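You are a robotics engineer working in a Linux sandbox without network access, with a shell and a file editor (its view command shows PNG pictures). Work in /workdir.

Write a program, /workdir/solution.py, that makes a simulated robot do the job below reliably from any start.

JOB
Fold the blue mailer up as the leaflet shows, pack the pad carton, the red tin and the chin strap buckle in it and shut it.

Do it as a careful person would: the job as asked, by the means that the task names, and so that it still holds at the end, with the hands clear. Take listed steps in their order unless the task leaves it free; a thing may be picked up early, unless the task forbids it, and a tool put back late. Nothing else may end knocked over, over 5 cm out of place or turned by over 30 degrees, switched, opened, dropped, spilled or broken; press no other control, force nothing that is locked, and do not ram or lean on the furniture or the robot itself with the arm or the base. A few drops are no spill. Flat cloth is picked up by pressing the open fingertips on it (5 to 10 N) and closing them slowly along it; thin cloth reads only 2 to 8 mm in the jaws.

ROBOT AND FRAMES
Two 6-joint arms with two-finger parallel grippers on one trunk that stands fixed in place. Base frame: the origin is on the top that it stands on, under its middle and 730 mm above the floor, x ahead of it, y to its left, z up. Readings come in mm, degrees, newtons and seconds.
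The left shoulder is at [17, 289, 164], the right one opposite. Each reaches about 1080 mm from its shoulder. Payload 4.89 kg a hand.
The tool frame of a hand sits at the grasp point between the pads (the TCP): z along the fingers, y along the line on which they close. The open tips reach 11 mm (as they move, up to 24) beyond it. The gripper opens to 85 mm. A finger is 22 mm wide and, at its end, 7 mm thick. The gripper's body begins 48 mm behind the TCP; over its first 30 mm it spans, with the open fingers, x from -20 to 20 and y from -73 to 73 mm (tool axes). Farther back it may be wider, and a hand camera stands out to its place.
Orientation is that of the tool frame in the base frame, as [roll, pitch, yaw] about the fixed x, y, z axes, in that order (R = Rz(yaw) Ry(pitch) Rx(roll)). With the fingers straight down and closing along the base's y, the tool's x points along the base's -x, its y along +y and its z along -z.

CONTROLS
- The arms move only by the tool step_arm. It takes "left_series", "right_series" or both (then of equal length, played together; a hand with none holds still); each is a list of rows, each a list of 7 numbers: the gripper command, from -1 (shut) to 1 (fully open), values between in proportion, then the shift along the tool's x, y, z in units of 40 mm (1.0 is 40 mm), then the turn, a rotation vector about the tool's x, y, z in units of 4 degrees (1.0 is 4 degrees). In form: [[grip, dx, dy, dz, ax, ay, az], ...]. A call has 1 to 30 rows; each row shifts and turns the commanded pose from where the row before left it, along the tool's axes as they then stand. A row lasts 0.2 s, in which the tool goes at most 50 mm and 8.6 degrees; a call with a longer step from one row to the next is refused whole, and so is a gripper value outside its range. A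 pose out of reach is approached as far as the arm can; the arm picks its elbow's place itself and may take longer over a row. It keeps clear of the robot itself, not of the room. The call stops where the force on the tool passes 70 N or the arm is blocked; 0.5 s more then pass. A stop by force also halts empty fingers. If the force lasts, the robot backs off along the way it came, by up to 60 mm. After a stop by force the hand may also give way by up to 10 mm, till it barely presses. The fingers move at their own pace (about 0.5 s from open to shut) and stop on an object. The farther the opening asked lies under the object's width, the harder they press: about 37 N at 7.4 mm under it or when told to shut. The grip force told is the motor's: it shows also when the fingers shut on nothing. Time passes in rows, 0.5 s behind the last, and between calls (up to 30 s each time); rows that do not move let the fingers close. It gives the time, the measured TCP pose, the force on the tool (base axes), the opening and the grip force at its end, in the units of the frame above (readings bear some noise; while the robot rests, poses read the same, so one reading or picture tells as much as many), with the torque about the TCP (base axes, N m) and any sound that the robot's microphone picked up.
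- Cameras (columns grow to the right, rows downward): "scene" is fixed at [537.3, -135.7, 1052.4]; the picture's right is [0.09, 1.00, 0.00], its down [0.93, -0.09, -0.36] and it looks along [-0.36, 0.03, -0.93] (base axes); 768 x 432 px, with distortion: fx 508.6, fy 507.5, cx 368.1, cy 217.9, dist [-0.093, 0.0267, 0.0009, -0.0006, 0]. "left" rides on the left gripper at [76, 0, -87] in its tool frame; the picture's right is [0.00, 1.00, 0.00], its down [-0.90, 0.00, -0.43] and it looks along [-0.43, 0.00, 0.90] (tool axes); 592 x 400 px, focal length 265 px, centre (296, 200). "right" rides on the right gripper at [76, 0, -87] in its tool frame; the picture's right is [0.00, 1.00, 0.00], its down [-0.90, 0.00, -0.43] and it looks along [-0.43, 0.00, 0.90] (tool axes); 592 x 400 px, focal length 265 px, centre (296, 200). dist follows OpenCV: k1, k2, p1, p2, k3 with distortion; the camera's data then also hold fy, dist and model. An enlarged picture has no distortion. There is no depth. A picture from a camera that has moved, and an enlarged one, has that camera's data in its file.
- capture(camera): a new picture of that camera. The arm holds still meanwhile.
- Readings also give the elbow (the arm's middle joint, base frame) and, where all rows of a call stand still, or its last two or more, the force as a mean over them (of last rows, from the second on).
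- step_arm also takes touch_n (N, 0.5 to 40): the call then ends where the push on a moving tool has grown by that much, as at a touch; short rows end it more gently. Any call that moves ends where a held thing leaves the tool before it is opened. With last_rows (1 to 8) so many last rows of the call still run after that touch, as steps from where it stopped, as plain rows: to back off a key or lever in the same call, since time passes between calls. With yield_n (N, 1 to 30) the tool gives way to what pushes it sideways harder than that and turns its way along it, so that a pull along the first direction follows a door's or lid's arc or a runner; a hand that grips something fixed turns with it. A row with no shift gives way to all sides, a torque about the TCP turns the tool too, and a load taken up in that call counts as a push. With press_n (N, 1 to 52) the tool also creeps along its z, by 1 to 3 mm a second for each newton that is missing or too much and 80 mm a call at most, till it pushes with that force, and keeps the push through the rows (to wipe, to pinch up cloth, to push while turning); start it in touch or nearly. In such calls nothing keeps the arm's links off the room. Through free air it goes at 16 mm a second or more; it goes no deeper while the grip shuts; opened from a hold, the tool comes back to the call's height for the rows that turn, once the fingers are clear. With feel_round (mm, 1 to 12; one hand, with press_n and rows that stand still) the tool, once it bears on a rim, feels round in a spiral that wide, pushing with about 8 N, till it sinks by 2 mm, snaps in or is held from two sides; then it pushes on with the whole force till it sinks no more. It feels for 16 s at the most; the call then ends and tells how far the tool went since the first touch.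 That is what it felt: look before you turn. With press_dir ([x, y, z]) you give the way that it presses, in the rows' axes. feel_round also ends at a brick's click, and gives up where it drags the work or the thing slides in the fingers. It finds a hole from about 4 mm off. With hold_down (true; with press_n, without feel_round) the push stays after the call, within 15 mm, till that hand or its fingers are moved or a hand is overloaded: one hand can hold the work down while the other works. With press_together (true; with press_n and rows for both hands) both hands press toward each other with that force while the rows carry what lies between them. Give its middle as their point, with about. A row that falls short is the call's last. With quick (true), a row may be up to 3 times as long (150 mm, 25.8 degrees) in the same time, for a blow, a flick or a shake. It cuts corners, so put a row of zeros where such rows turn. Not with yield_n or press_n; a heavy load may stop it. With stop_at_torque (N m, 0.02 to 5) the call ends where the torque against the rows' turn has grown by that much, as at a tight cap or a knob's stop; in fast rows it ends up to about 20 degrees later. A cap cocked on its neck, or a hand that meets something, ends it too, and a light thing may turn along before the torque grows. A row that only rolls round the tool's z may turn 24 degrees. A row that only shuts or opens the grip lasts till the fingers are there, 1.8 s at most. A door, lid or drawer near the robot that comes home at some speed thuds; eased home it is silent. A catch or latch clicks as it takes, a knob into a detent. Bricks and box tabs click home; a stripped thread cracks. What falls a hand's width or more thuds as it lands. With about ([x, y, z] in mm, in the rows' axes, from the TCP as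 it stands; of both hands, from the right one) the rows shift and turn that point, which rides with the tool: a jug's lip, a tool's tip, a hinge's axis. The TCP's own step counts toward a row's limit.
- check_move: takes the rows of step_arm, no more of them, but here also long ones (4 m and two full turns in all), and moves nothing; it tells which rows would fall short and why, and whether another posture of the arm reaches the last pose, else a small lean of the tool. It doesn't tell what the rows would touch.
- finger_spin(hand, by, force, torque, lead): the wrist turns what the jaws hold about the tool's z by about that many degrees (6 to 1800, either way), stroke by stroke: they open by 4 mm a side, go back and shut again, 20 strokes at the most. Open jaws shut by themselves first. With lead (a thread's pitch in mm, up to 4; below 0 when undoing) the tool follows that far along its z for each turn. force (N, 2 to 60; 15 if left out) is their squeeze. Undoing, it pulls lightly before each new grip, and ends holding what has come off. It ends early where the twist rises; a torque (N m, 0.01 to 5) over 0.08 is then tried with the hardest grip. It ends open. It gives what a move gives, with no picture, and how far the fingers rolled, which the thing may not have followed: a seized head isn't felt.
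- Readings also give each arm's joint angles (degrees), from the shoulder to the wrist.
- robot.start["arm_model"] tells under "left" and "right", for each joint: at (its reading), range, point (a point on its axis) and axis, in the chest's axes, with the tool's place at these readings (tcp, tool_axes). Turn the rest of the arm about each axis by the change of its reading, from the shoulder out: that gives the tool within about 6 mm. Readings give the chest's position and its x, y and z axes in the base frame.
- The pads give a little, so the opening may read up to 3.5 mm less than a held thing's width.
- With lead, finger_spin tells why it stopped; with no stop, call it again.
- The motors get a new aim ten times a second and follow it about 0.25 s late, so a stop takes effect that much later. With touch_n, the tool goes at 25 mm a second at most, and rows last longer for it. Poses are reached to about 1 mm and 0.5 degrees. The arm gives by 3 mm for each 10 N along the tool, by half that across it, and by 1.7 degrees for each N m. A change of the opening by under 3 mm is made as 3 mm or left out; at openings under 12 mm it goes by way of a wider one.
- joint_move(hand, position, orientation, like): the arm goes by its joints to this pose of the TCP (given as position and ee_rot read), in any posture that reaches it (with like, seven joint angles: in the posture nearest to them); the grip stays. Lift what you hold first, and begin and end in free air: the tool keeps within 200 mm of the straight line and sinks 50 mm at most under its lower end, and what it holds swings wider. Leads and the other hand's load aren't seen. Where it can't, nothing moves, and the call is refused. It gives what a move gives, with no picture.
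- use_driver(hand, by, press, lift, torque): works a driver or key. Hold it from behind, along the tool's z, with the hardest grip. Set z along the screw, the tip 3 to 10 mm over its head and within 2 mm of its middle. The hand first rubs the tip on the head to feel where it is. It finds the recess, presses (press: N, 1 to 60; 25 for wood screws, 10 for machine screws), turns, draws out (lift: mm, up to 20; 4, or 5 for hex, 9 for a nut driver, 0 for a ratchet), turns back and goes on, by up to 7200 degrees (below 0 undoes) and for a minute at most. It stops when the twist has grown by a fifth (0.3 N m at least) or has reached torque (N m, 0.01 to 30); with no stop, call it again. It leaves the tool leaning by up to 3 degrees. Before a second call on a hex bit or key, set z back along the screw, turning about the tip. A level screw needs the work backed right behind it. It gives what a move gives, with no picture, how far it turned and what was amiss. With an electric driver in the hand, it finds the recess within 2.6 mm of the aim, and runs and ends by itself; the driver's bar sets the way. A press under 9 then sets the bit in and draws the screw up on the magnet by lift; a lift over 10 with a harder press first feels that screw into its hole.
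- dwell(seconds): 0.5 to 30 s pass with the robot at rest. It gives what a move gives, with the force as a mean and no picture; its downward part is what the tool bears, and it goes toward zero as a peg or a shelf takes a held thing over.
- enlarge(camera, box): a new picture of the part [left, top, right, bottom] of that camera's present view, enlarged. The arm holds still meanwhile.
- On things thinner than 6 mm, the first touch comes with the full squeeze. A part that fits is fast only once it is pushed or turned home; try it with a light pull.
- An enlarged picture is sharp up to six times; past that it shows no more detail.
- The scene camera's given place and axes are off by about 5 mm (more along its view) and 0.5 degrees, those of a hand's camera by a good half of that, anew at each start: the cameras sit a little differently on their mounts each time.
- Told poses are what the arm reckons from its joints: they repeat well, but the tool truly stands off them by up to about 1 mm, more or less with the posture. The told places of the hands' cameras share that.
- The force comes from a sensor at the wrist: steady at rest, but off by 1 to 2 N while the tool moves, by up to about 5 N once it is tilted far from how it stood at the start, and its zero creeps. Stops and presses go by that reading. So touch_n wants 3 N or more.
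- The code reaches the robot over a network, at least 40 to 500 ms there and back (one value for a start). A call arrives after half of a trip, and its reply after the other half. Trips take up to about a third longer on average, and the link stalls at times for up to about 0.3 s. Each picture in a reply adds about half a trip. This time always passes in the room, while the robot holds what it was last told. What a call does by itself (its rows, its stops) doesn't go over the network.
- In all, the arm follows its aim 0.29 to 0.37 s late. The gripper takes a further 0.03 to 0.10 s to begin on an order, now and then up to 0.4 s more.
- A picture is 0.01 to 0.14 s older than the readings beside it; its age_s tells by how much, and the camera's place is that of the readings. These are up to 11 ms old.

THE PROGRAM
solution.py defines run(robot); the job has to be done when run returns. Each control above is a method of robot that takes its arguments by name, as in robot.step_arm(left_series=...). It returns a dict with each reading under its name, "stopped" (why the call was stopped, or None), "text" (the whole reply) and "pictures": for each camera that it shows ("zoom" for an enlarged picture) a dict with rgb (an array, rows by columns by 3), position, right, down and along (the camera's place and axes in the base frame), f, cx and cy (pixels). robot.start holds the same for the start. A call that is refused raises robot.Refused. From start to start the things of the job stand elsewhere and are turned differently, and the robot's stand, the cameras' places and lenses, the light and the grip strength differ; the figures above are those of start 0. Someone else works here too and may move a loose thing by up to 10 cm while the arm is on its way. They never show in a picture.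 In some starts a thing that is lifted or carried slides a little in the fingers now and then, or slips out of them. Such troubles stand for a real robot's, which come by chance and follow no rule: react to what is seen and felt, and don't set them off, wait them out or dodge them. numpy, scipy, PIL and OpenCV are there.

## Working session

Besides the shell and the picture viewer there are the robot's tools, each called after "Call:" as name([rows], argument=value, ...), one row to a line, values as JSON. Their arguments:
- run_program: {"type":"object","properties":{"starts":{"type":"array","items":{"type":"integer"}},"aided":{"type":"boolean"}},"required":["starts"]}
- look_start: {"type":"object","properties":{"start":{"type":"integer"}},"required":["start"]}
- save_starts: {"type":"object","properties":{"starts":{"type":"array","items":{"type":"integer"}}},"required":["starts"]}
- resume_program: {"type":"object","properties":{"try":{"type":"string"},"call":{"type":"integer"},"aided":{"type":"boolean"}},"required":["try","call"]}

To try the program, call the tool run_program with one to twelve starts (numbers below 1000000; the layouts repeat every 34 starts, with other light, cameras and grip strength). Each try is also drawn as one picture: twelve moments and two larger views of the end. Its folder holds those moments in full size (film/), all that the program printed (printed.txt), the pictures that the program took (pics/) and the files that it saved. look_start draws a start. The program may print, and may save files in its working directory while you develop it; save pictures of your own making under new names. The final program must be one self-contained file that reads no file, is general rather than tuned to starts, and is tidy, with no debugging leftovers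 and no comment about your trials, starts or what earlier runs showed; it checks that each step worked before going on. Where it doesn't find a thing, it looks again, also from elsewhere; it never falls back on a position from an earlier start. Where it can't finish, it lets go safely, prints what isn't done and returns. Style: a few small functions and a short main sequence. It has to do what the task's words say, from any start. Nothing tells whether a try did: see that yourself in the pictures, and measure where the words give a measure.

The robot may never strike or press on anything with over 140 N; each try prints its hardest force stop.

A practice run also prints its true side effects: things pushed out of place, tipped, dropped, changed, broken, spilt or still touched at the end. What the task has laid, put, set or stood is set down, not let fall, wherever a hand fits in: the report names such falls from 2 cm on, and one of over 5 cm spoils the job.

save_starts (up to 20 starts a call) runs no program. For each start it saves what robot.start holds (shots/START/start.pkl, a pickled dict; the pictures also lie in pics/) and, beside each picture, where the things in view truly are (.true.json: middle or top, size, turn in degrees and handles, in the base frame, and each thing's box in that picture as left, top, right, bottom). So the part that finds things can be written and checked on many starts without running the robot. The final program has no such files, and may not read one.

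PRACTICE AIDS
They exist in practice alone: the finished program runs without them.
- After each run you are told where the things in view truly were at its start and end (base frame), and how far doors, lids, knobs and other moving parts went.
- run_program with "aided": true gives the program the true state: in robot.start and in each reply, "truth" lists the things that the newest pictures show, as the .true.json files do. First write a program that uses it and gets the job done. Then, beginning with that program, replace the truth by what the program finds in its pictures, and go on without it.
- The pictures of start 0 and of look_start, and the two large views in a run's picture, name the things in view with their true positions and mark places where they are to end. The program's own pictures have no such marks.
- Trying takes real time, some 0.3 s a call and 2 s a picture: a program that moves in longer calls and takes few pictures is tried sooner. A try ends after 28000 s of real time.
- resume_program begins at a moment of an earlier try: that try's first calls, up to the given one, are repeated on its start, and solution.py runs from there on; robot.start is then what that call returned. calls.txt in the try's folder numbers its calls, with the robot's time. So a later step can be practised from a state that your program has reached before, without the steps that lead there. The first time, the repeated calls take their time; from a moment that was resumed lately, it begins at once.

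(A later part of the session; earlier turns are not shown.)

View /workdir/tmp/ends.png

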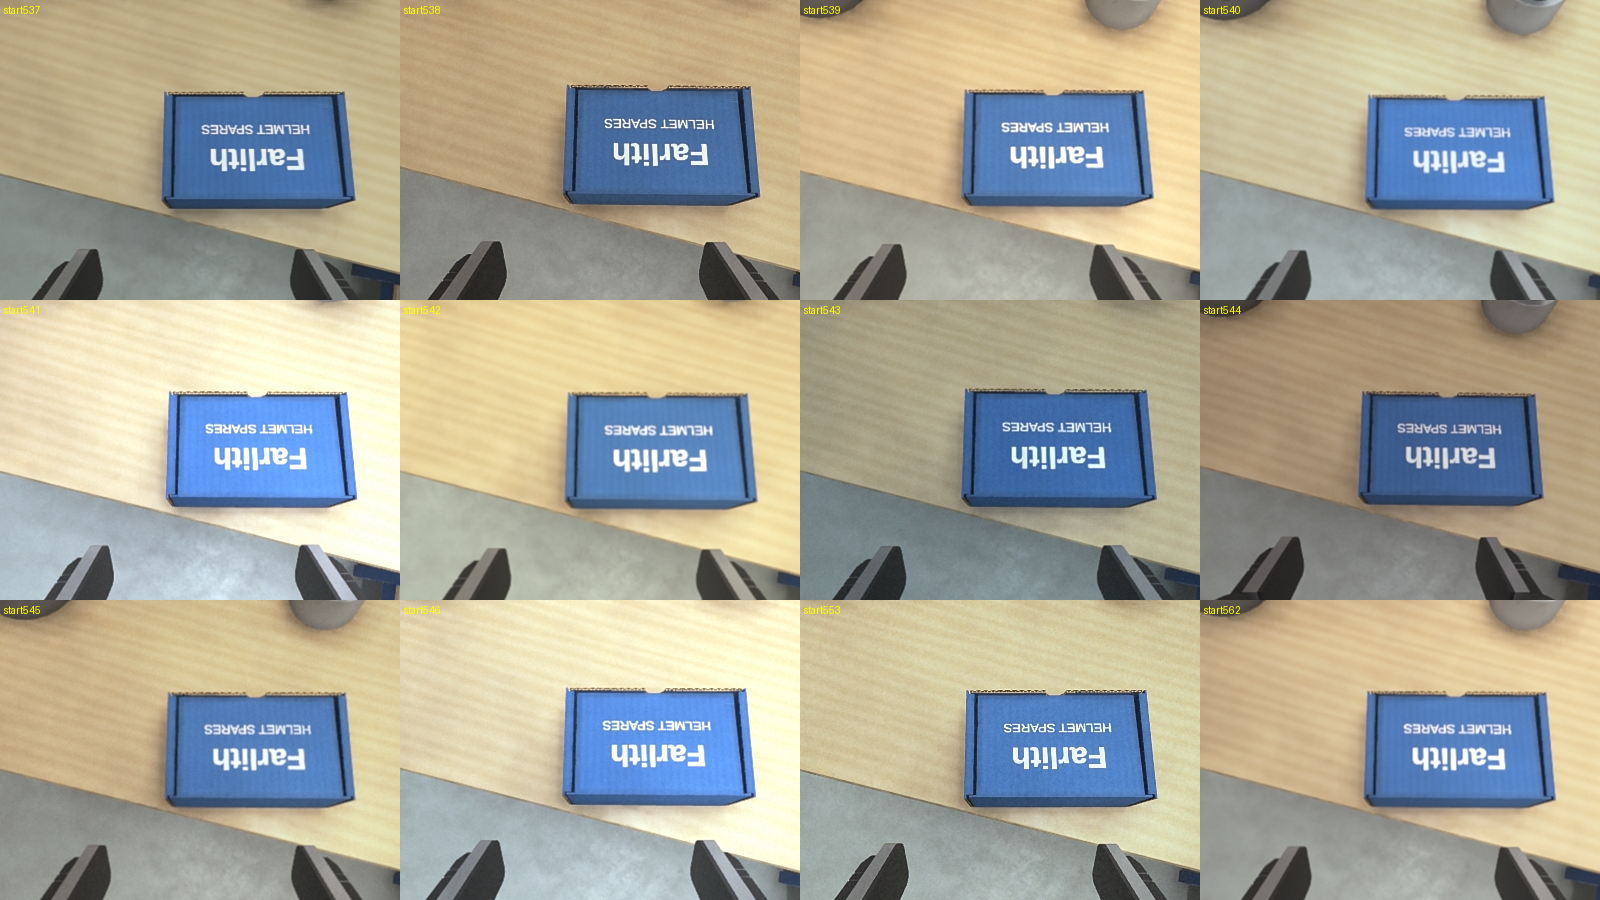

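```bash
cd /workdir; cmp solution.py tmp/final_v8.py && echo same; wc solution.py; sed -n 1,420p solution.py
```

```text
same
 1431  9314 66016 solution.py
"""Folds the mailer as its leaflet shows, packs the three items and shuts it.

Lengths are in mm, angles in degrees. The box is tracked by fitting a model of its panels to the hand
cameras' pictures; every fold and every packed item is confirmed in a picture before the next step.
"""
import copy
import re

import numpy as np
import cv2
from scipy.optimize import least_squares, minimize
from scipy.spatial.distance import cdist
from scipy.spatial.transform import Rotation

A = np.array
X, Y, Z = np.eye(3)
HANDS = ('left', 'right')
HIGH = 250
DOWN = np.diag([-1., 1., -1.])
SIGN = {'left': 1, 'right': -1}
SHOULDER = {hand: A([60., 420 * sign, 164]) for hand, sign in SIGN.items()}


class Failed(Exception):
    """A step did not work."""


# ---- Moving the arms

def unit(v):
    return A(v, float) / np.linalg.norm(v)


def rot(axis, deg):
    return Rotation.from_rotvec(unit(axis) * np.radians(deg)).as_matrix()


def cos(deg):
    return np.cos(np.radians(deg))


def sin(deg):
    return np.sin(np.radians(deg))


def tool(z, x):
    """Tool axes with the fingers along z and the camera towards x."""
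    z = unit(z)
    x = unit(x - z * np.dot(x, z))
    return np.column_stack([x, np.cross(z, x), z])


def lean(towards, deg, camera):
    """Fingers down, camera as given, then the hand tilted to one side."""
    return rot(np.cross(Z, towards), deg) @ tool(-Z, camera)


def tip_length(gap):
    """How far the fingertips reach beyond the TCP at this opening."""
    return np.sqrt(57.5 ** 2 - (gap / 2 - 5.7) ** 2) - 33


def other(hand):
    return HANDS[hand == 'left']


def bearing(hand, tip, R):
    """The direction of the arm's plane, in degrees."""
    x, y, _ = tip - 260 * R[:, 2] - SHOULDER[hand]
    return np.degrees(np.arctan2(y, x) + SIGN[hand] * np.arcsin(min(134 / np.hypot(x, y), 1)))


def wrap(angle, middle=0):
    return (angle - middle + 180) % 360 - 180 + middle


def split(hand, tip, R):
    """Tilt vector and spin of the tool, the spin within the wrist's range."""
    axis = np.cross(-Z, R[:, 2])
    tilt = axis / max(np.linalg.norm(axis), 1e-9) * np.arccos(np.clip(-R[2, 2], -1, 1))
    x = Rotation.from_rotvec(-tilt).apply(R[:, 0])
    spin = wrap(np.degrees(np.arctan2(-x[1], -x[0])), bearing(hand, tip, R))
    return A([tilt[0], tilt[1], np.radians(spin)])


def join(angles):
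    return (Rotation.from_rotvec([*angles[:2], 0]) * Rotation.from_rotvec([0, 0, angles[2]])).as_matrix() @ DOWN


def shortfall(reply):
    """The line of a reply that tells of a pose out of reach, if there is one."""
    return next((line for line in reply.splitlines() if 'out of reach' in line), None)


def near_miss(stop):
    """Whether a call ended only because a pose was missed by a little."""
    misses = A(re.findall(r'short by ([\d.]+) mm and ([\d.]+) deg', stop), float)
    return len(misses) > 0 and (misses <= [8, 3]).all()


class Arms:
    """Moves the hands along waypoints (fingertip position, axes, opening)."""

    def __init__(self, robot):
        self.robot = robot
        self.now = robot.start
        self.gap = {h: min(self.opening(h), 85) for h in HANDS}
        self.aim = {h: self.tcp(h) for h in HANDS}
        self.pressed, self.laden, self.gripping, self.clicks = set(), set(), {}, 0
        self.mount, self.gain = {h: np.zeros(6) for h in HANDS}, {}

    def tcp(self, hand):
        R = Rotation.from_euler('xyz', self.now[hand + '_ee_rot'], degrees=True).as_matrix()
        return A(self.now[hand + '_position'], float), R

    def tip(self, hand):
        p, R = self.tcp(hand)
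        return p + R[:, 2] * tip_length(self.opening(hand))

    def opening(self, hand):
        return self.now[hand + '_finger_gap']

    def squeezing(self, hand):
        return self.now[hand + '_finger_force'] > 4

    def here(self, hand, shift=(0, 0, 0), gap=None):
        """The waypoint of the pose last aimed at, shifted or with another opening."""
        (p, R), gap = self.aim[hand], self.gap[hand] if gap is None else gap
        return p + R[:, 2] * tip_length(gap) + shift, R, gap

    def path(self, hand, way, mm, deg):
        """The waypoints cut into steps, as TCP poses with their openings."""
        p, R = self.aim[hand]
        steps = []
        for tip, R1, gap in way:
            tip0 = p + R[:, 2] * tip_length(gap)
            a0, a1 = split(hand, tip0, R), split(hand, tip, R1)
            turn = np.degrees(np.linalg.norm(a1 - a0))
            n = int(max(np.linalg.norm(tip - tip0) / mm, turn / deg) - 1e-3) + 1
            for t in np.arange(1, n + 1) / n:
                R = join(a0 + (a1 - a0) * t)
                p = tip0 + (tip - tip0) * t - R[:, 2] * tip_length(gap)
                steps.append((p, R, gap))
        return steps

    def rows(self, hand, steps):
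        rows = []
        for q, Q, gap in steps:
            p, R = self.aim[hand]
            turn = Rotation.from_matrix(R.T @ Q).as_rotvec(degrees=True)
            rows.append([float(v) for v in (gap / 42.5 - 1, *R.T @ (q - p) / 40, *turn / 4)])
            self.aim[hand], self.gap[hand] = (q, Q), gap
        return rows

    def sync(self, *hands):
        self.aim.update({h: self.tcp(h) for h in hands})

    def move(self, ways, mm=42, deg=7.5, **options):
        """Plays the ways of one or both hands and tells whether a touch ended them. Goes on after a harmless stop."""
        paths = {h: self.path(h, way, mm, deg) for h, way in ways.items()}
        n = max(map(len, paths.values()))
        for i in range(0, n, 30):
            series = {h + '_series': self.rows(h, (path + path[-1:] * n)[i:min(i + 30, n)]) for h, path in paths.items()}
            self.now = self.robot.step_arm(**series, **options)
            self.clicks += str(self.now.get('heard')).count('click')
            stop = self.now['stopped'] or shortfall(self.now['text'])
            if stop or 'press_n' in options:
                self.sync(*ways)
            if not stop:
                continue
            if 'as was asked' in stop:
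                return True
            unloaded = 'left the tool' in stop and ('press_n' in options or not self.gripping.keys() & ways)
            if not (unloaded or near_miss(stop)):
                raise Failed(stop)
            done = i + int(re.search(r'row (\d+)', stop).group(1)) - unloaded
            rest = {h: [(p + R[:, 2] * tip_length(gap), R, gap) for p, R, gap in path[done:] or path[-1:]]
                    for h, path in paths.items()}
            return done < n and self.move(rest, **options)
        return False

    def go(self, hand, *way, **options):
        return self.move({hand: way}, **options)

    def press(self, hand, direction, newtons, *way, **options):
        along = self.aim[hand][1].T @ unit(direction)
        self.pressed.add(hand)
        return self.go(hand, *way, press_n=newtons, press_dir=along.tolist(), **options)

    def wait(self, seconds):
        self.now = self.robot.dwell(seconds=seconds)


# ---- The model of the mailer

def blank():
    """The flat mailer's panels as name: (parent, outline); an outline's last side is its crease."""
    both = lambda half: half + [(-u, v) for u, v in half[::-1]]
    panels = {'base': (None, both([(93.3, -56.5), (93.3, 56.5)])),
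              'front': ('base', both([(-90, -56.5), (-90, -119)])),
              'back': ('base', both([(90, 56.5), (90, 118.7)])),
              'lid': ('back', both([(82.4, 118.7), (82.4, 229.5)])),
              'tuck': ('lid', both([(78, 229.5), (78, 264), (75, 275), (67, 283), (56, 286)]))}
    ear = [(90, 60), (143, 60), (143, 99.5), (118, 114.5), (90, 116)]
    wing = [(82.4 + p, 118.7 + s) for p, s in ((0, 3), (15, 8), (30, 19), (42, 33), (54, 50), (54, 84.5), (0, 103.5))]
    for side in (-1, 1):
        half = {'front ear': ('front', [(u, -v) for u, v in ear[::-1]]), 'back ear': ('back', ear), 'wing': ('lid', wing),
                'outer': ('base', [(93.3, -58), (156.3, -58), (156.3, 58), (93.3, 58)]),
                'ridge': (('outer', side), [(156.3, -54), (163.2, -54), (163.2, 54), (156.3, 54)]),
                'inner': (('ridge', side), [(163.2, -54), (225, -51), (225, 51), (163.2, 54)])}
        panels.update({(name, side): (parent, [(side * u, v) for u, v in outline[::side]]) for name, (parent, outline) in half.items()})
    return {name: (parent, A([(u, v, 1.5) for u, v in outline])) for name, (parent, outline) in panels.items()}


def slab(outline):
    """A panel as a solid: its planes' normals and offsets, and which of them are blue rather than cut."""
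    ends = np.roll(outline, -1, 0)
    normals = A([unit(np.cross(side, Z)) for side in ends - outline])
    beside = ((outline + ends) / 2 + normals)[:, :2]
    joined = [any(cv2.pointPolygonTest(o[:, :2].astype('f4'), tuple(p), False) > 0 for _, o in PANELS.values()) for p in beside]
    return np.vstack([normals, Z, -Z]), A([*np.sum(normals * outline, 1), 3, 0]), A(joined + [True, True])


def rims():
    """Points along the sides of both faces of all panels, with the side's direction and the panel's number."""
    found = []
    for number, (_, outline) in enumerate(PANELS.values()):
        for a, b in zip(outline, np.roll(outline, -1, 0)):
            n = int(np.linalg.norm(b - a) / 7)
            found += [[*a + (b - a) * (i + .5) / n + face * Z, *unit(b - a), number] for i in range(n) for face in (-1.5, 1.5)]
    found = A(found)
    return found[:, :3], found[:, 3:6], found[:, 6].astype(int)


PANELS = blank()
SLABS = [slab(outline) for _, outline in PANELS.values()]
RIM, ALONG, OWNER = rims()
EARS, ROLL = ('front ear', 'back ear'), ('outer', 'ridge', 'inner')


def parts(names, side, angle):
    return {(name, side): angle for name in names}


def pair(name, angle):
    return {(name, side): angle for side in (-1, 1)}


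def frames(centre, yaw, angles):
    """The panels' turns and shifts from the flat blank's frame to the base frame."""
    out = {None: (rot(Z, yaw), A([centre[0], centre[1], 0.]))}
    for name, (parent, outline) in PANELS.items():
        R, t = out[parent]
        turn = rot(outline[-1] - outline[0], -angles.get(name, 0))
        out[name] = R @ turn, t + R @ (outline[0] - turn @ outline[0])
    return [A([out[name][i] for name in PANELS]) for i in (0, 1)]


def outlines(centre, yaw, angles):
    return [outline @ R.T + t for (_, outline), R, t in zip(PANELS.values(), *frames(centre, yaw, angles))]


def rim_points(box, shift=0, angles=None):
    Rs, ts = frames(box.c, box.yaw, angles or box.angles)
    return np.einsum('nij,nj->ni', Rs[OWNER], RIM + shift) + ts[OWNER]


# ---- Seeing

def ramp(value, zero, one):
    return np.clip((value - zero) / (one - zero), 0, 1)


def white_balance(rgb):
    """The gains that give the table, the warmest large part of a picture, the colour of pale wood."""
    pixels = rgb[rgb.sum(2) > 140]
    cool = pixels[:, 2] / (pixels[:, 0] + 1.)
    gain = A([186, 163, 124]) / np.median(pixels[cool <= np.percentile(cool, 14)], 0)
    return (gain / gain.mean()).astype('f4')


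def balanced(rgb, gain):
    """A picture with these gains; a channel that is overexposed counts as much as the brightest."""
    even = rgb * gain
    return even + ramp(rgb, 246, 254) * (even.max(2, keepdims=True) - even)


class View:
    """A hand camera's picture. The mount's error, a shift (mm) and a turn (degrees), is shared by a hand's pictures."""

    def __init__(self, picture, gap, mount, gain):
        self.rgb = cv2.GaussianBlur(balanced(picture['rgb'].astype('f4'), gain), (0, 0), .6)
        self.position, self.f, self.middle = A(picture['position']), picture['f'], A([picture['cx'], picture['cy']]) - .5
        self.axes, self.mount = A([picture[way] for way in ('right', 'down', 'along')]).T, mount
        row, column = np.indices(self.rgb.shape[:2])
        aside = np.abs(column - self.middle[0])
        self.clear = ((row < 218 + .42 * np.maximum(aside - 110, 0)) | (aside < gap - 18) & (row < 300)).astype('f4')
        red, green, blue = np.moveaxis(self.rgb + 4, 2, 0)
        self.cool, warm, light = (blue - red) / (blue + red), (red - green) / (red + green), red + green + blue
        wood = ((self.cool < -.04) & (self.cool > -.33) & (light > 120)).astype('f4') + 1e-3
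        local = lambda image: cv2.blur(image * wood, (151, 151)) / cv2.blur(wood, (151, 151))
        tint, light, yellow = self.cool - local(self.cool), light / local(light), (green - blue) / (green + blue)
        bluest = np.percentile(np.append(self.cool[self.cool > .2], [.4] * 500), 80)
        self.blue = ramp(self.cool - max(bluest - .24, .06), -.04, .04)
        self.red = ramp(warm, .05, .1) * ramp(warm - 1.5 * yellow, .04, .12)
        self.orange = ramp(tint, -.08, -.16) * ramp(warm - local(warm), .04, .1) * (1 - self.red)
        self.white = np.maximum(self.orange, ramp(tint, .025, .06) * ramp(light, .45, .65) * ramp(self.cool, .21, .13))
        self.black = np.maximum(self.orange, ramp(tint, .02, .07) * ramp(light, .95, .72) * ramp(self.cool, .21, .13))

    def eye(self):
        return self.position + self.axes @ self.mount[:3]

    def turn(self):
        return self.axes @ Rotation.from_rotvec(self.mount[3:], degrees=True).as_matrix()

    def pixels(self, points):
        d = (points - self.eye()) @ self.turn()
        return self.middle + self.f * d[..., :2] / np.maximum(d[..., 2:], 1)

    def rays(self, pixels):
        return np.insert((pixels - self.middle) / self.f, 2, 1, axis=-1) @ self.turn().T

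    def read(self, image, pixels):
        return cv2.remap(image.astype('f4'), pixels.astype('f4'), None, cv2.INTER_LINEAR)

    def plan(self, image, grid):
        """An image of this view laid on a grid of points, and where it is seen at all."""
        pixels = self.pixels(grid)
        return self.read(image, pixels), self.read(self.clear, pixels) > .99

    def shadow(self, points, z):
        """The places at height z that these points hide."""
        eye = self.eye()
        return eye + (points - eye) * (eye[2] - z) / np.maximum(eye[2] - points[:, 2:], 60)


def grid(x0, x1, y0, y1, z, step):
    x, y = np.meshgrid(np.arange(x0, x1, step), np.arange(y0, y1, step))
    return np.dstack([x, y, x * 0 + z])


def match(shade, points, shapes, yaws, ring, weight=1):
    """Score, place and yaw at which the shapes cover the shade best, with none of it in a ring round them."""
    step, found = points[0, 1, 0] - points[0, 0, 0], []
    for yaw in yaws:
        polygons = [polygon[:, :2] / step for polygon in shapes(yaw)]
        size = int(max(np.abs(polygon).max() for polygon in polygons) + ring / step + 2)
        inside = np.zeros((2 * size + 1,) * 2, np.uint8)
        for polygon in polygons:
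            cv2.fillConvexPoly(inside, cv2.convexHull(np.round((polygon + size) * 16).astype(np.int32)), 1, shift=4)
        around = (cv2.distanceTransform(1 - inside, cv2.DIST_L2, 3) <= ring / step) & (inside == 0)
        kernel = cv2.GaussianBlur((inside / inside.sum() - around / around.sum()).astype('f4'), (0, 0), 1.5)
        _, score, _, (i, j) = cv2.minMaxLoc(cv2.filter2D(shade.astype('f4'), -1, kernel) * weight)
        found.append((score, yaw, points[j, i, :2]))
    score, yaw, place = max(found, key=lambda entry: entry[0])
    return score, place, yaw


def mosaic(views, shade, points):
    """The mean of the views' shades on the grid; a neutral value where none sees it."""
    plans = [view.plan(shade(view), points) for view in views]
    return (sum(plan * seen for plan, seen in plans) + .003) / (sum(seen for _, seen in plans) + .01)


def render(view, pixels, box):
    """The number of the panel that should show at each pixel, and whether it is blue there."""
    rays = view.rays(pixels)
    depth, panel, blue = (np.full(rays.shape[:-1], nothing) for nothing in (np.inf, -1, False))
    for number, ((normals, offsets, printed), R, t) in enumerate(zip(SLABS, *frames(box.c, box.yaw, box.angles))):
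        slope = rays @ R @ normals.T + 1e-12
        reach = (offsets - normals @ ((view.eye() - t) @ R)) / slope
        enter = np.where(slope < 0, reach, 0)
        hit = enter.max(-1) < np.minimum(np.where(slope > 0, reach, np.inf).min(-1), depth)
        depth[hit], panel[hit], blue[hit] = enter[hit].max(-1), number, printed[enter[hit].argmax(-1)]
    return panel, blue


def visible_rim(view, box):
    """The rim points at which the blue should end in a view: their numbers, their pixels and the ways out there."""
    pixels, ahead = view.pixels(rim_points(box)), view.pixels(rim_points(box, ALONG))
    out = (ahead - pixels)[:, ::-1] * [1, -1] / (np.linalg.norm(ahead - pixels, axis=1, keepdims=True) + 1e-9)
    panel, blue = render(view, pixels[:, None] + out[:, None] * [[-3], [-.3], [.3], [3]], box)
    flip = ~blue[:, 1]
    out[flip], blue[flip] = -out[flip], blue[flip, ::-1]
    good = blue[:, 0] & blue[:, 1] & ~blue[:, 2] & (panel[:, 1:3] == OWNER[:, None]).any(1)
    good &= (view.read(view.clear, pixels[:, None] + out[:, None] * [[-4], [4]]) > .99).all(1)
    return np.flatnonzero(good), pixels[good], out[good]


def rim_offsets(view, pixels, out, reach):
    """How far out from each pixel the nearest end of the blue lies; nan where there is none within reach."""
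    if not len(pixels):
        return np.zeros(0)
    offsets = np.arange(-reach - 2, reach + 2.1, .5)
    line = pixels[:, None] + out[:, None] * offsets[:, None]
    blue = view.read(view.blue, line) > .5
    drop = np.maximum(-np.gradient(view.read(view.rgb[..., 2] - view.rgb[..., 0], line), axis=1), 0) ** 2
    ends = blue[:, :-4] & blue[:, 2:-2] & blue[:, 3:-1] & ~blue[:, 4:]
    nearest = np.where(ends, np.abs(offsets[4:]), 99).argmin(1)
    drop *= np.abs(offsets - offsets[4:][nearest, None]) < 2.1
    return np.where(ends.any(1), drop @ offsets / (drop.sum(1) + 1e-6), np.nan)


def fit(box, views, mounts=(), reaches=(12, 8, 5, 3, 2)):
    """Fits the box's place, its loose creases (those not at 0 or 90) and the mounts given to the edges seen.
    Tells for each rim point that should show whether it does."""
    names = [name for name in box.angles if box.angles[name] % 90]
    x = start = np.hstack([box.c[:2], box.yaw, [box.angles[name] for name in names], *mounts])
    sure = np.hstack([[.03] * 3, [.15] * len(names), [.3, .3, .3, 2, 2, 2] * len(mounts)])
    def misses(x):
        box.place(x[:2], x[2])
        box.angles.update(zip(names, x[3:]))
        for mount, values in zip(mounts, x[3 + len(names):].reshape(-1, 6)):
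            mount[:] = values
        points = rim_points(box)
        return np.hstack([np.sum((view.pixels(points[numbers]) - pixels) * out, 1) - offset
                          for view, (numbers, pixels, out), offset in zip(views, marks, offsets)])
    def costs(x):
        miss = np.nan_to_num(misses(x)) * 3 / reach
        return np.hstack([np.sign(miss) * np.sqrt(np.log1p(miss ** 2)), (x - start) * sure])
```

```bash
cd /workdir; sed -n 420,900p solution.py
```

```text
        return np.hstack([np.sign(miss) * np.sqrt(np.log1p(miss ** 2)), (x - start) * sure])
    for reach in reaches:
        marks = [visible_rim(view, box) for view in views]
        offsets = [rim_offsets(view, pixels, out, reach) for view, (_, pixels, out) in zip(views, marks)]
        x = least_squares(costs, x, max_nfev=12).x
        agrees = np.abs(misses(x)) < 1.5
    return agrees


def picture(arms, hand):
    taken = arms.robot.capture(camera=hand)['pictures'][hand]
    if hand not in arms.gain:
        arms.gain[hand] = white_balance(taken['rgb'])
    return View(taken, arms.opening(hand), arms.mount[hand], arms.gain[hand])


def survey(arms, again=0):
    """Pictures of the whole table from both hands, each from several sides; from other places each time again."""
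    arms.move({hand: [above(arms.here(hand), 380), (A([430, SIGN[hand] * 250 - 40, 380]), DOWN, 85)] for hand in HANDS})
    views = []
    for hand, sign in SIGN.items():
        for x, y, z, heading, tilt in ((290, 190, 300, -90, 15), (310, 60, 180, 180, 0), (260, 60, 250, 90, 0), (400, 220, 330, 15, 20)):
            pose = grip((x + 12 * again, sign * (y - 15 * again) - 40, max(z, 280) if again else z, sign * heading, tilt), 85)
            arms.go(hand, pose, pose)
            views.append(picture(arms, hand))
    return views


def cover_blue(box, view):
    """Moves the box to where its silhouette roughly covers the blue in a view."""
    gain = cv2.resize((view.blue - .5) * view.clear, None, fx=.25, fy=.25, interpolation=cv2.INTER_AREA)
    def loss(x):
        covered = np.zeros(gain.shape, np.uint8)
        for outline in outlines(x[:2], x[2], box.angles):
            cv2.fillConvexPoly(covered, np.int32(view.pixels(outline) * 4), 1, shift=4)
        return -gain[covered > 0].sum()
    x = A([*box.c[:2], box.yaw])
    for size in (1, .4):
        x = minimize(loss, x, method='Nelder-Mead', options={'initial_simplex': x + size * np.eye(4, 3) * [50, 50, 20], 'xatol': .5, 'fatol': 9}).x
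    box.place(x[:2], x[2])


def refit(box, view):
    """Fits the box to one view, from afar if need be; gives how far it has moved, or None if it does not show."""
    centre, yaw, angles = box.c, box.yaw, box.angles
    for afar in (False, True):
        if afar:
            cover_blue(box, view)
        box.angles = dict(angles)
        box.agrees = fit(box, [view])
        box.seen, box.angles = box.angles, angles
        if box.agrees.sum() > max(.4 * len(box.agrees), 25):
            return np.linalg.norm(box.c - centre) + 2 * abs(box.yaw - yaw)
        box.place(centre, yaw)


def view_box(arms, box, hand, v, z, tilt=0):
    """A picture of the box from above. The other hand stands off unless it is holding the box."""
    if other(hand) not in arms.pressed:
        stand_off(arms, other(hand))
    rise(arms, hand)
    pose = roomiest(hand, box, [box.at([box.side(hand) * 60, v - back, z], lean(Y, tilt, rot(Z, turn) @ -Y), 85)
                                for back in (0, 35, 70, 110) for turn in (0, -20, 20)], 5)
    arms.go(hand, pose, pose)
    return picture(arms, hand)


def look(arms, box, hand):
    """Fits the box anew and gives the picture. Fails if the box is being held in a wrong place."""
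    for v, up in ((25, 0), (25, 0), (0, 60), (45, 40), (25, 0)):
        view = view_box(arms, box, hand, v, HIGH + up)
        moved = refit(box, view)
        if moved is not None and moved < 20:
            return view
        if moved is not None and other(hand) in arms.pressed:
            break
    raise Failed('the mailer is not where it should be')


def support(box, view, name):
    """The share of the edges carried by a crease that show where they should."""
    numbers, pixels, out = visible_rim(view, box)
    turned = rim_points(box, angles={**box.angles, name: box.angles[name] + 30})
    carried = np.linalg.norm(turned - rim_points(box), axis=1)[numbers] > 10
    return np.isfinite(rim_offsets(view, pixels[carried], out[carried], 3)).mean() if carried.sum() > 5 else 1


def left_behind(box, view, name):
    """The share of blue in the part of a view that a crease's panels would cover only if it were flat."""
    pixels, flat = grid(0, view.blue.shape[1], 0, view.blue.shape[0], 0, 5)[..., :2], copy.copy(box)
    flat.angles = {**box.angles, name: 0}
    only = (render(view, pixels, flat)[0] >= 0) & (render(view, pixels, box)[0] < 0) & (view.read(view.clear, pixels) > .99)
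    return view.read(view.blue, pixels)[only].sum() / (only.sum() + 5)


def stands(box, view, name):
    """Whether the last fit found a crease at its angle, and the view bears that out."""
    seen = copy.copy(box)
    seen.angles = box.seen
    return abs(box.seen[name] - box.angles[name]) < 15 and support(seen, view, name) > .5 and left_behind(seen, view, name) < .3


def folded(arms, box, hand, angles):
    """Whether a picture shows the creases at these angles; if so, the box takes them over."""
    stand_off(arms, hand)
    stand_off(arms, other(hand))
    centre, yaw, before = box.c, box.yaw, box.angles
    for pose in ((110, 200, 35), (90, 220, 25)) if angles.get('lid') == 90 else ((25, HIGH), (45, HIGH + 30)):
        view = view_box(arms, box, hand, *pose)
        box.angles = {**before, **angles}
        moved = refit(box, view)
        if moved is not None and box.agrees.mean() > .55 and all(stands(box, view, name) for name in angles if angles[name] > 0):
            return True
        box.angles = before
        box.place(centre, yaw)
    look(arms, box, hand)
    return False


def find_blank(box, views):
    points = grid(-250, 560, -550, 500, 3, 5)
    score, place, yaw = match(mosaic(views, lambda view: view.blue, points), points,
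                              lambda yaw: outlines((0, 0), yaw, {}), range(0, 360, 3), 20)
    box.place(place, yaw)
    return score


def find_edge(views):
    """The x of the table's far edge."""
    points = grid(280, 500, -400, 400, 0, 2)
    cool = mosaic(views, lambda view: np.minimum(view.cool, .08), points)
    return points[0, np.median(cool[:, 6:] - cool[:, :-6], 0).argmax() + 3, 0]


# ---- Folding

class Box:
    """The mailer's frame: x along the front wall, y towards the lid."""

    def __init__(self):
        self.angles, self.edge = {}, None
        self.place((0, 0), 0)

    def place(self, centre, yaw):
        self.c, self.yaw, self.R = A([centre[0], centre[1], 0.]), yaw, rot(Z, yaw)

    def at(self, tip, R, gap=0):
        return self.c + self.R @ A(tip, float), self.R @ R, gap

    def stand(self, lid=False):
        """The folding place, where the flat lid overhangs the table, or the place for work on the lid."""
        return A([self.edge - 90, -50] if lid else [self.edge - 77, -60])

    def hand(self, side):
        return HANDS[int(side * self.R[1, 0] < 0)]

    def side(self, hand):
        return 1 if hand == self.hand(1) else -1


def wall(end, angle):
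    """Foot, direction upwards and inner normal of the front (-1) or back (1) wall."""
    return A([0, end * 56.5, 1.5]), end * Y * cos(angle) + Z * sin(angle), Z * cos(angle) - end * Y * sin(angle)


def against(point, push, R):
    """The place of shut fingertips that push on a point of a panel."""
    return point - push * (np.abs(push @ R[:, :2]) @ [11, 7.5]), R


def above(point, height):
    return A([point[0][0], point[0][1], height]), *point[1:]


def drawn_back(point, mm):
    return point[0] - point[1][:, 2] * mm, *point[1:]


def leave(arms, hand, *shifts):
    """Takes a pressing hand off its work, into free air."""
    arms.go(hand, *[arms.here(hand, shift) for shift in shifts], mm=20)
    arms.sync(hand)
    arms.pressed.discard(hand)


def let_go(arms, hand, gap=25, back=70):
    """Opens the fingers and draws back: by the way that the hand came, if it has taken the front wall."""
    arms.sync(hand)
    arms.pressed.discard(hand)
    arms.laden.discard(hand)
    shifts = [[0, 0, 0]] * 3 + arms.gripping.pop(hand, [[0, 0, -back]])
    arms.go(hand, *[arms.here(hand, arms.aim[hand][1] @ shift, gap) for shift in shifts], mm=20)


def release(arms, hand):
    if hand in arms.gripping:
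        let_go(arms, hand)
    if hand in arms.pressed:
        leave(arms, hand, 30 * Z)


def risen(arms, hand):
    """The waypoint straight above a hand, clear of the lid, with the hand upright."""
    tip, R, gap = above(arms.here(hand), HIGH)
    return tip, join(split(hand, tip, R) * Z), gap


def rise(arms, hand):
    release(arms, hand)
    if arms.here(hand)[0][2] < HIGH - 5:
        arms.go(hand, risen(arms, hand))


def stand_off(arms, hand):
    place = A([460, 300, HIGH] if hand == 'left' else [430, -320, HIGH])
    if np.linalg.norm(arms.here(hand)[0] - place) > 5:
        rise(arms, hand)
        arms.go(hand, (place, DOWN, 0))


def withdraw(arms, box, hand, back):
    """Sets down what a hand carries, lets go and rises: sideways from under the lid, by the gate where it is tight."""
    arms.sync(hand)
    if hand in arms.laden and arms.squeezing(hand):
        arms.go(hand, above(arms.here(hand), 3), mm=5, touch_n=5)
    tip, R, _ = arms.here(hand)
    if R[2, 2] > 0 and tip[2] < 80:
        arms.go(hand, arms.here(hand, box.R @ X * (260 - (tip - box.c) @ box.R @ X)))
    elif tip[2] < HIGH - 5:
        let_go(arms, hand, min(arms.opening(hand) + 15, 85), back)
        if box.edge and elbow_room(hand, risen(arms, hand), box.edge) < 0:
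            go_home(arms, box, hand, pose_of(arms.here(hand)))
    rise(arms, hand)


def recover(arms, box):
    """After a mishap: draws both hands back, the one that holds the box down last; then one that the other hindered."""
    for hand in sorted(HANDS, key=lambda hand: hand in arms.pressed) * 2:
        for back in (70, 0):
            try:
                withdraw(arms, box, hand, back)
                stand_off(arms, hand)
                break
            except Failed as error:
                print(f'Drawing the {hand} hand back: {error}')


def attempt(arms, action, box, *arguments):
    """Gives what an action gives, or None, with the hands drawn back, if it is interrupted."""
    try:
        return action(arms, box, *arguments)
    except Failed as error:
        print(f'Interrupted: {error}')
        recover(arms, box)


def persist(arms, action, *arguments):
    """Gives what an action gives, at the second go if the first is interrupted."""
    result = attempt(arms, lambda *given: [action(*given)], *arguments)
    return result[0] if result else action(arms, *arguments)


def travel(arms, hand, goal, height):
    """Up, across and down to 15 mm short of the goal, the rest slowly."""
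    release(arms, hand)
    here = arms.here(hand)
    arms.go(hand, above(here, max(height, here[0][2])), above(goal, max(height, goal[0][2])), above(goal, goal[0][2] + 15))
    arms.sync(hand)
    arms.go(hand, goal, mm=6)


def hold(arms, hand, point, newtons, height=None):
    """Keeps the box down with shut fingertips on a point."""
    travel(arms, hand, point, height or max(100, arms.here(hand)[0][2]))
    arms.press(hand, -Z, newtons, *[arms.here(hand)] * 5, hold_down=True)


def front_grip(box, side, slant):
    """The place and axes of a grip on the front wall, slanting to one side but keeping off a folded wing."""
    foot, up, _ = wall(-1, np.clip(box.angles['front'], 86, 89))
    aside = 12 if ('wing', side) in box.angles else 28
    return foot + side * aside * X + (34 if slant else 30) * up, tool(-up - side * X * slant, side * X)


def take_front(arms, box, side, slant=.45):
    hand, (tip, R) = box.hand(side), front_grip(box, side, slant)
    shifts = A([[0, -30, 48], [0, -5, 42], [0, 0, 0]] if ('wing', side) in box.angles else [-55 * R[:, 2], [0, 0, 0]])
    travel(arms, hand, box.at(tip + shifts[0], R, 38), max(100, arms.here(hand)[0][2]))
    arms.go(hand, *[box.at(tip + shift, R, 38) for shift in shifts[1:]], mm=20)
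    arms.gripping[hand] = list(shifts[::-1] @ R)
    arms.go(hand, *[box.at(tip, R)] * 3)
    if not 1.2 < arms.opening(hand) < 6:
        raise Failed('the front wall is not in the fingers')


def turn_box(arms, box, hand, place, yaw, slant=.45):
    """Takes the box by its front wall, slides it to a place and turns it there."""
    side, way = box.side(hand), []
    take_front(arms, box, side, slant)
    for angle in np.linspace(box.yaw, yaw, 2 + int(abs(yaw - box.yaw) / 15)):
        box.place(place, angle)
        way.append(box.at(*front_grip(box, side, slant)))
    arms.go(hand, *way, mm=22, deg=5.5)


def settle(arms, box, aside=0):
    """Brings the box to the folding place, or so far to the left of it, unless it stands there."""
    place = box.stand() + [0, aside]
    for _ in range(4):
        if np.linalg.norm(box.c[:2] - place - [3, 0]) < 11 and abs(box.yaw + 72) < 3:
            return
        stand_off(arms, 'left')
        turn_box(arms, box, 'right', place, -72, 0)
        look(arms, box, 'right')
    raise Failed('the mailer is not at the folding place')


def pry(arms, box, hand, u):
    """Lifts the flat front wall by a fingertip pushed against its cut edge, whose height is felt on the card."""
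    at, up = lambda v, z: box.at([u, v, z], tool(-Z, Y)), lambda angle: box.R @ wall(-1, angle)[1]
    travel(arms, hand, at(-100, 6.5), 100)
    arms.go(hand, at(-100, -.5), mm=.7, touch_n=4)
    low = arms.tip(hand)[2] - 2.4
    arms.go(hand, at(-100, 8), at(-138, 8), mm=15)
    arms.go(hand, at(-138, low), at(-138, low), at(-134, low), mm=4)
    arms.press(hand, box.R @ Y, 14, *[arms.here(hand)] * 7)
    for a in range(0, 75, 15):
        arms.press(hand, -up(a + 5), 14, *[arms.here(hand, 62.5 * (up(b) - up(a))) for b in range(a + 3, a + 16, 3)])
        if np.linalg.norm(arms.tip(hand) - at(-56.5, 1.5)[0]) < 52:
            raise Failed('the front wall has slipped off the finger')
    box.angles = {'front': 45}
    leave(arms, hand, box.R @ [0, -20, 8], box.R @ [0, -55, -5])


def sweep(box, hinge, flat, up, reach, R):
    """The fingertips' waypoint on a panel's outer face, by its angle and a distance from it."""
    def at(angle, off=0):
        out, push = flat * cos(angle) + up * sin(angle), up * cos(angle) - flat * sin(angle)
        return box.at(*against(hinge + reach * out - (1.5 + off) * push, push, R(angle)))
    return at


def overfold(arms, hand, at, first, top, last, seconds=5):
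    """Folds a panel well past its place, so that it springs back to it."""
    arms.go(hand, *[at(a) for a in np.linspace(first, top, int((top - first) / 8))], mm=15)
    arms.wait(seconds)
    arms.go(hand, *[at(a) for a in np.linspace(top, last, int((top - last) / 10))], mm=15)


def raise_front(arms, box, side):
    hand = box.hand(side)
    def pin(u, v, tilt):
        points = [box.at([-side * u, v, 8], lean(ahead * Y - side * X, tilt, -side * X)) for ahead in (.35, -.2, -.8)]
        return roomiest(other(hand), box, points, 15)
    stand_off(arms, hand)
    hold(arms, other(hand), pin(35, 15, 18), 48, 150)
    look(arms, box, hand)
    if 'front' not in box.angles:
        pry(arms, box, hand, side * 27)
    hold(arms, other(hand), pin(65, 38, 15), 35, 30)
    R = tool(-wall(-1, 55)[1], Y)
    arms.go(hand, *[box.at([side * 40, -135, z], R) for z in (arms.here(hand)[0][2], 20)])
    overfold(arms, hand, sweep(box, A([side * 40, -56.5, 1.5]), -Y, Z, 48, lambda angle: R), 40, 155, 65)
    arms.go(hand, box.at([side * 40, -115, 60], R))


def raise_back(arms, box, side):
    """Reaches under the lid where it overhangs the table and swings the back wall up."""
    settle(arms, box)
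    hand = box.hand(side)
    def at(angle, u, off=0):
        foot, up, inward = wall(1, angle)
        R = tool(-wall(1, min(angle - 47, 50))[1] - .55 * X, X)
        return box.at(*against(foot + u * X + np.interp(angle, [0, 50], [62, 45]) * up - (1.5 + off) * inward, inward, R))
    on_floor, on_flap = box.at([-50, -22, 8], lean(-X, 15, -X)), box.at([-190, 0, 8], lean(1.5 * Y - X, 20, -X))
    travel(arms, hand, box.at([220, 120, 130], tool(-Z, X)), HIGH)
    hold(arms, other(hand), on_flap if 'back' in box.angles else on_floor, 35)
    arms.go(hand, box.at([260, 170, -20], tool(-wall(1, -10)[1] - .55 * X, X)), at(0, 200, 45), at(0, 40, 45), at(0, 40, 15))
    arms.go(hand, *[at(a, 40 - a / 2.5) for a in range(0, 91, 15)], mm=10)
    box.angles = {**box.angles, 'back': 55}
    arms.wait(2)
    arms.go(hand, *[at(a, 5) for a in (70, 50, 30)], at(30, -40), mm=12)
    hold(arms, other(hand), on_flap, 45)
    overfold(arms, hand, lambda a: at(a, -40), 45, 162, 65, 16)
    arms.go(hand, at(65, -40, 40), at(90, 220, 70))


def fold_ears(arms, box, side):
    settle(arms, box)
    hand = box.hand(side)
    stand_off(arms, hand)
    hold(arms, other(hand), box.at([-side * 45, -8, 8], lean(-side * X, 15, -side * X)), 46)
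    look(arms, box, hand)
    for end, room in ((-1, 26), (1, 22)):
        foot, up, inward = wall(end, 85)
        def R(angle):
            out = side * X if end < 0 else rot(-side * Z, np.clip(angle, 0, 90)) @ X * side
            return tool(-Z - side * X * .18 - out * (0 if end < 0 else np.interp(angle, [15, 80], [.45, .2])), out)
        at = sweep(box, foot + side * 90 * X + 36 * up, side * X, inward, 38, R)
        travel(arms, hand, drawn_back(at(-15, room), 60), 100)
        arms.go(hand, at(-15, room))
        overfold(arms, hand, at, -15, 152, 70)
        arms.go(hand, drawn_back(at(70), 60))


def tilt_side(arms, box, side):
    """Tips the box over by its front wall, so that the table creases an outer side wall."""
    hand, hinge, (point, R) = box.hand(-side), A([side * 93.3, 0, 1.5]), front_grip(box, -side, .45)
    def at(angle):
        turn = rot(Y, side * angle)
        return box.at(hinge + turn @ (point - hinge) + [-side * angle, 0, min(angle / 3, 3)], turn @ R)
    arms.go(hand, *[at(a) for a in np.linspace(5, 62, 12)], mm=15, deg=5)
    arms.wait(3)
    arms.go(hand, *[at(a) for a in (55, 45, 35, 25, 15)], mm=15, deg=5)
    arms.go(hand, *[at(a) for a in (9, 5, 2, 0)], mm=15, deg=5, touch_n=20)
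    box.angles = {**box.angles, ('outer', side): 29}


def nudge_back(arms, box, side):
    """Pushes the back wall upright by a wing, so that the side wall passes its ear."""
    hand = box.hand(side)
    at = sweep(box, A([side * 128, 56.5, 1.5]), Y, Z, 128, lambda angle: tool(-Z, side * X))
    travel(arms, hand, at(90, 69), 230)
    arms.go(hand, at(90), at(90), mm=12)
    arms.go(hand, at(90, 30), above(at(90, 30), 230))


def raise_side(arms, box, side):
    """Stands the side flap up and creases it along the top of the wall."""
    hand = box.hand(side)
    def at(u, z, tilt=14):
        R = lean(side * X, tilt, -side * X)
        return box.at(A([side * u, 0, z]) - R[:, 0] * 11, R)
    travel(arms, hand, at(228, 35, 8), 130)
    arms.go(hand, *[at(*p) for p in ((203, 45), (182, 77), (155, 98), (123, 111), (96, 112), (97, 82), (78, 79), (62, 75), (55, 69))], mm=12)
    arms.go(hand, at(100, 100, 8), at(180, 100, 0))


def roll_side(arms, box, side):
    """Rolls the inner wall over the ears with one finger while the other backs the outer wall."""
    hand = box.hand(side)
    def at(u, z, tilt=0, gap=45):
        R = lean(side * X, tilt, -Y)
        return box.at(A([side * u, 0, z]) - R[:, 1] * np.sign(R[0, 1]) * side * gap / 2, R, gap)
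    arms.go(hand, at(230, 80))
    arms.go(hand, at(192, 72, 12), at(150, 58, 22), at(125, 55, 22), at(97, 55, 22), mm=12)
    arms.go(hand, at(96, 52), at(96, 28), mm=4, deg=3)
    arms.go(hand, *[at(95.5, z, 0, gap) for z, gap in ((28, 35), (19, 30), (12, 25), (14, 17), (16, 10)) for _ in range(2)])
    for z in (16, 20, 24):
        arms.go(hand, at(95.5, z, 0, 0))
        if arms.opening(hand) < 12:
            break
    arms.press(hand, -Z, 42, *[arms.here(hand)] * 8)
    let_go(arms, hand)
    arms.go(hand, above(arms.here(hand), 90))


def press_ridge(arms, box, side, v, newtons):
    hand, at = box.hand(side), lambda z: box.at([side * 89, v, z], tool(-Z, -Y))
    arms.go(hand, at(90), at(90))
    arms.go(hand, at(72), mm=6)
    arms.press(hand, -Z, newtons, *[arms.here(hand)] * 10)
    leave(arms, hand, 30 * Z)


def fold_side(arms, box, side):
    """Rolls a side wall in and presses on it till both of its tabs have clicked."""
    settle(arms, box)
    hand, clicks, flat = box.hand(side), arms.clicks, ('outer', side) not in box.angles
    stand_off(arms, hand)
    take_front(arms, box, -side)
    if flat:
        tilt_side(arms, box, side)
    arms.press(other(hand), -Z, 15, *[arms.here(other(hand))] * 5, hold_down=True)
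    view = look(arms, box, hand)
    if flat and not (box.seen['outer', side] > 22 and stands(box, view, ('outer', side))):
        del box.angles['outer', side]
        raise Failed('the side wall has not creased')
    if box.angles['back'] < 85:
        nudge_back(arms, box, side)
        look(arms, box, hand)
```

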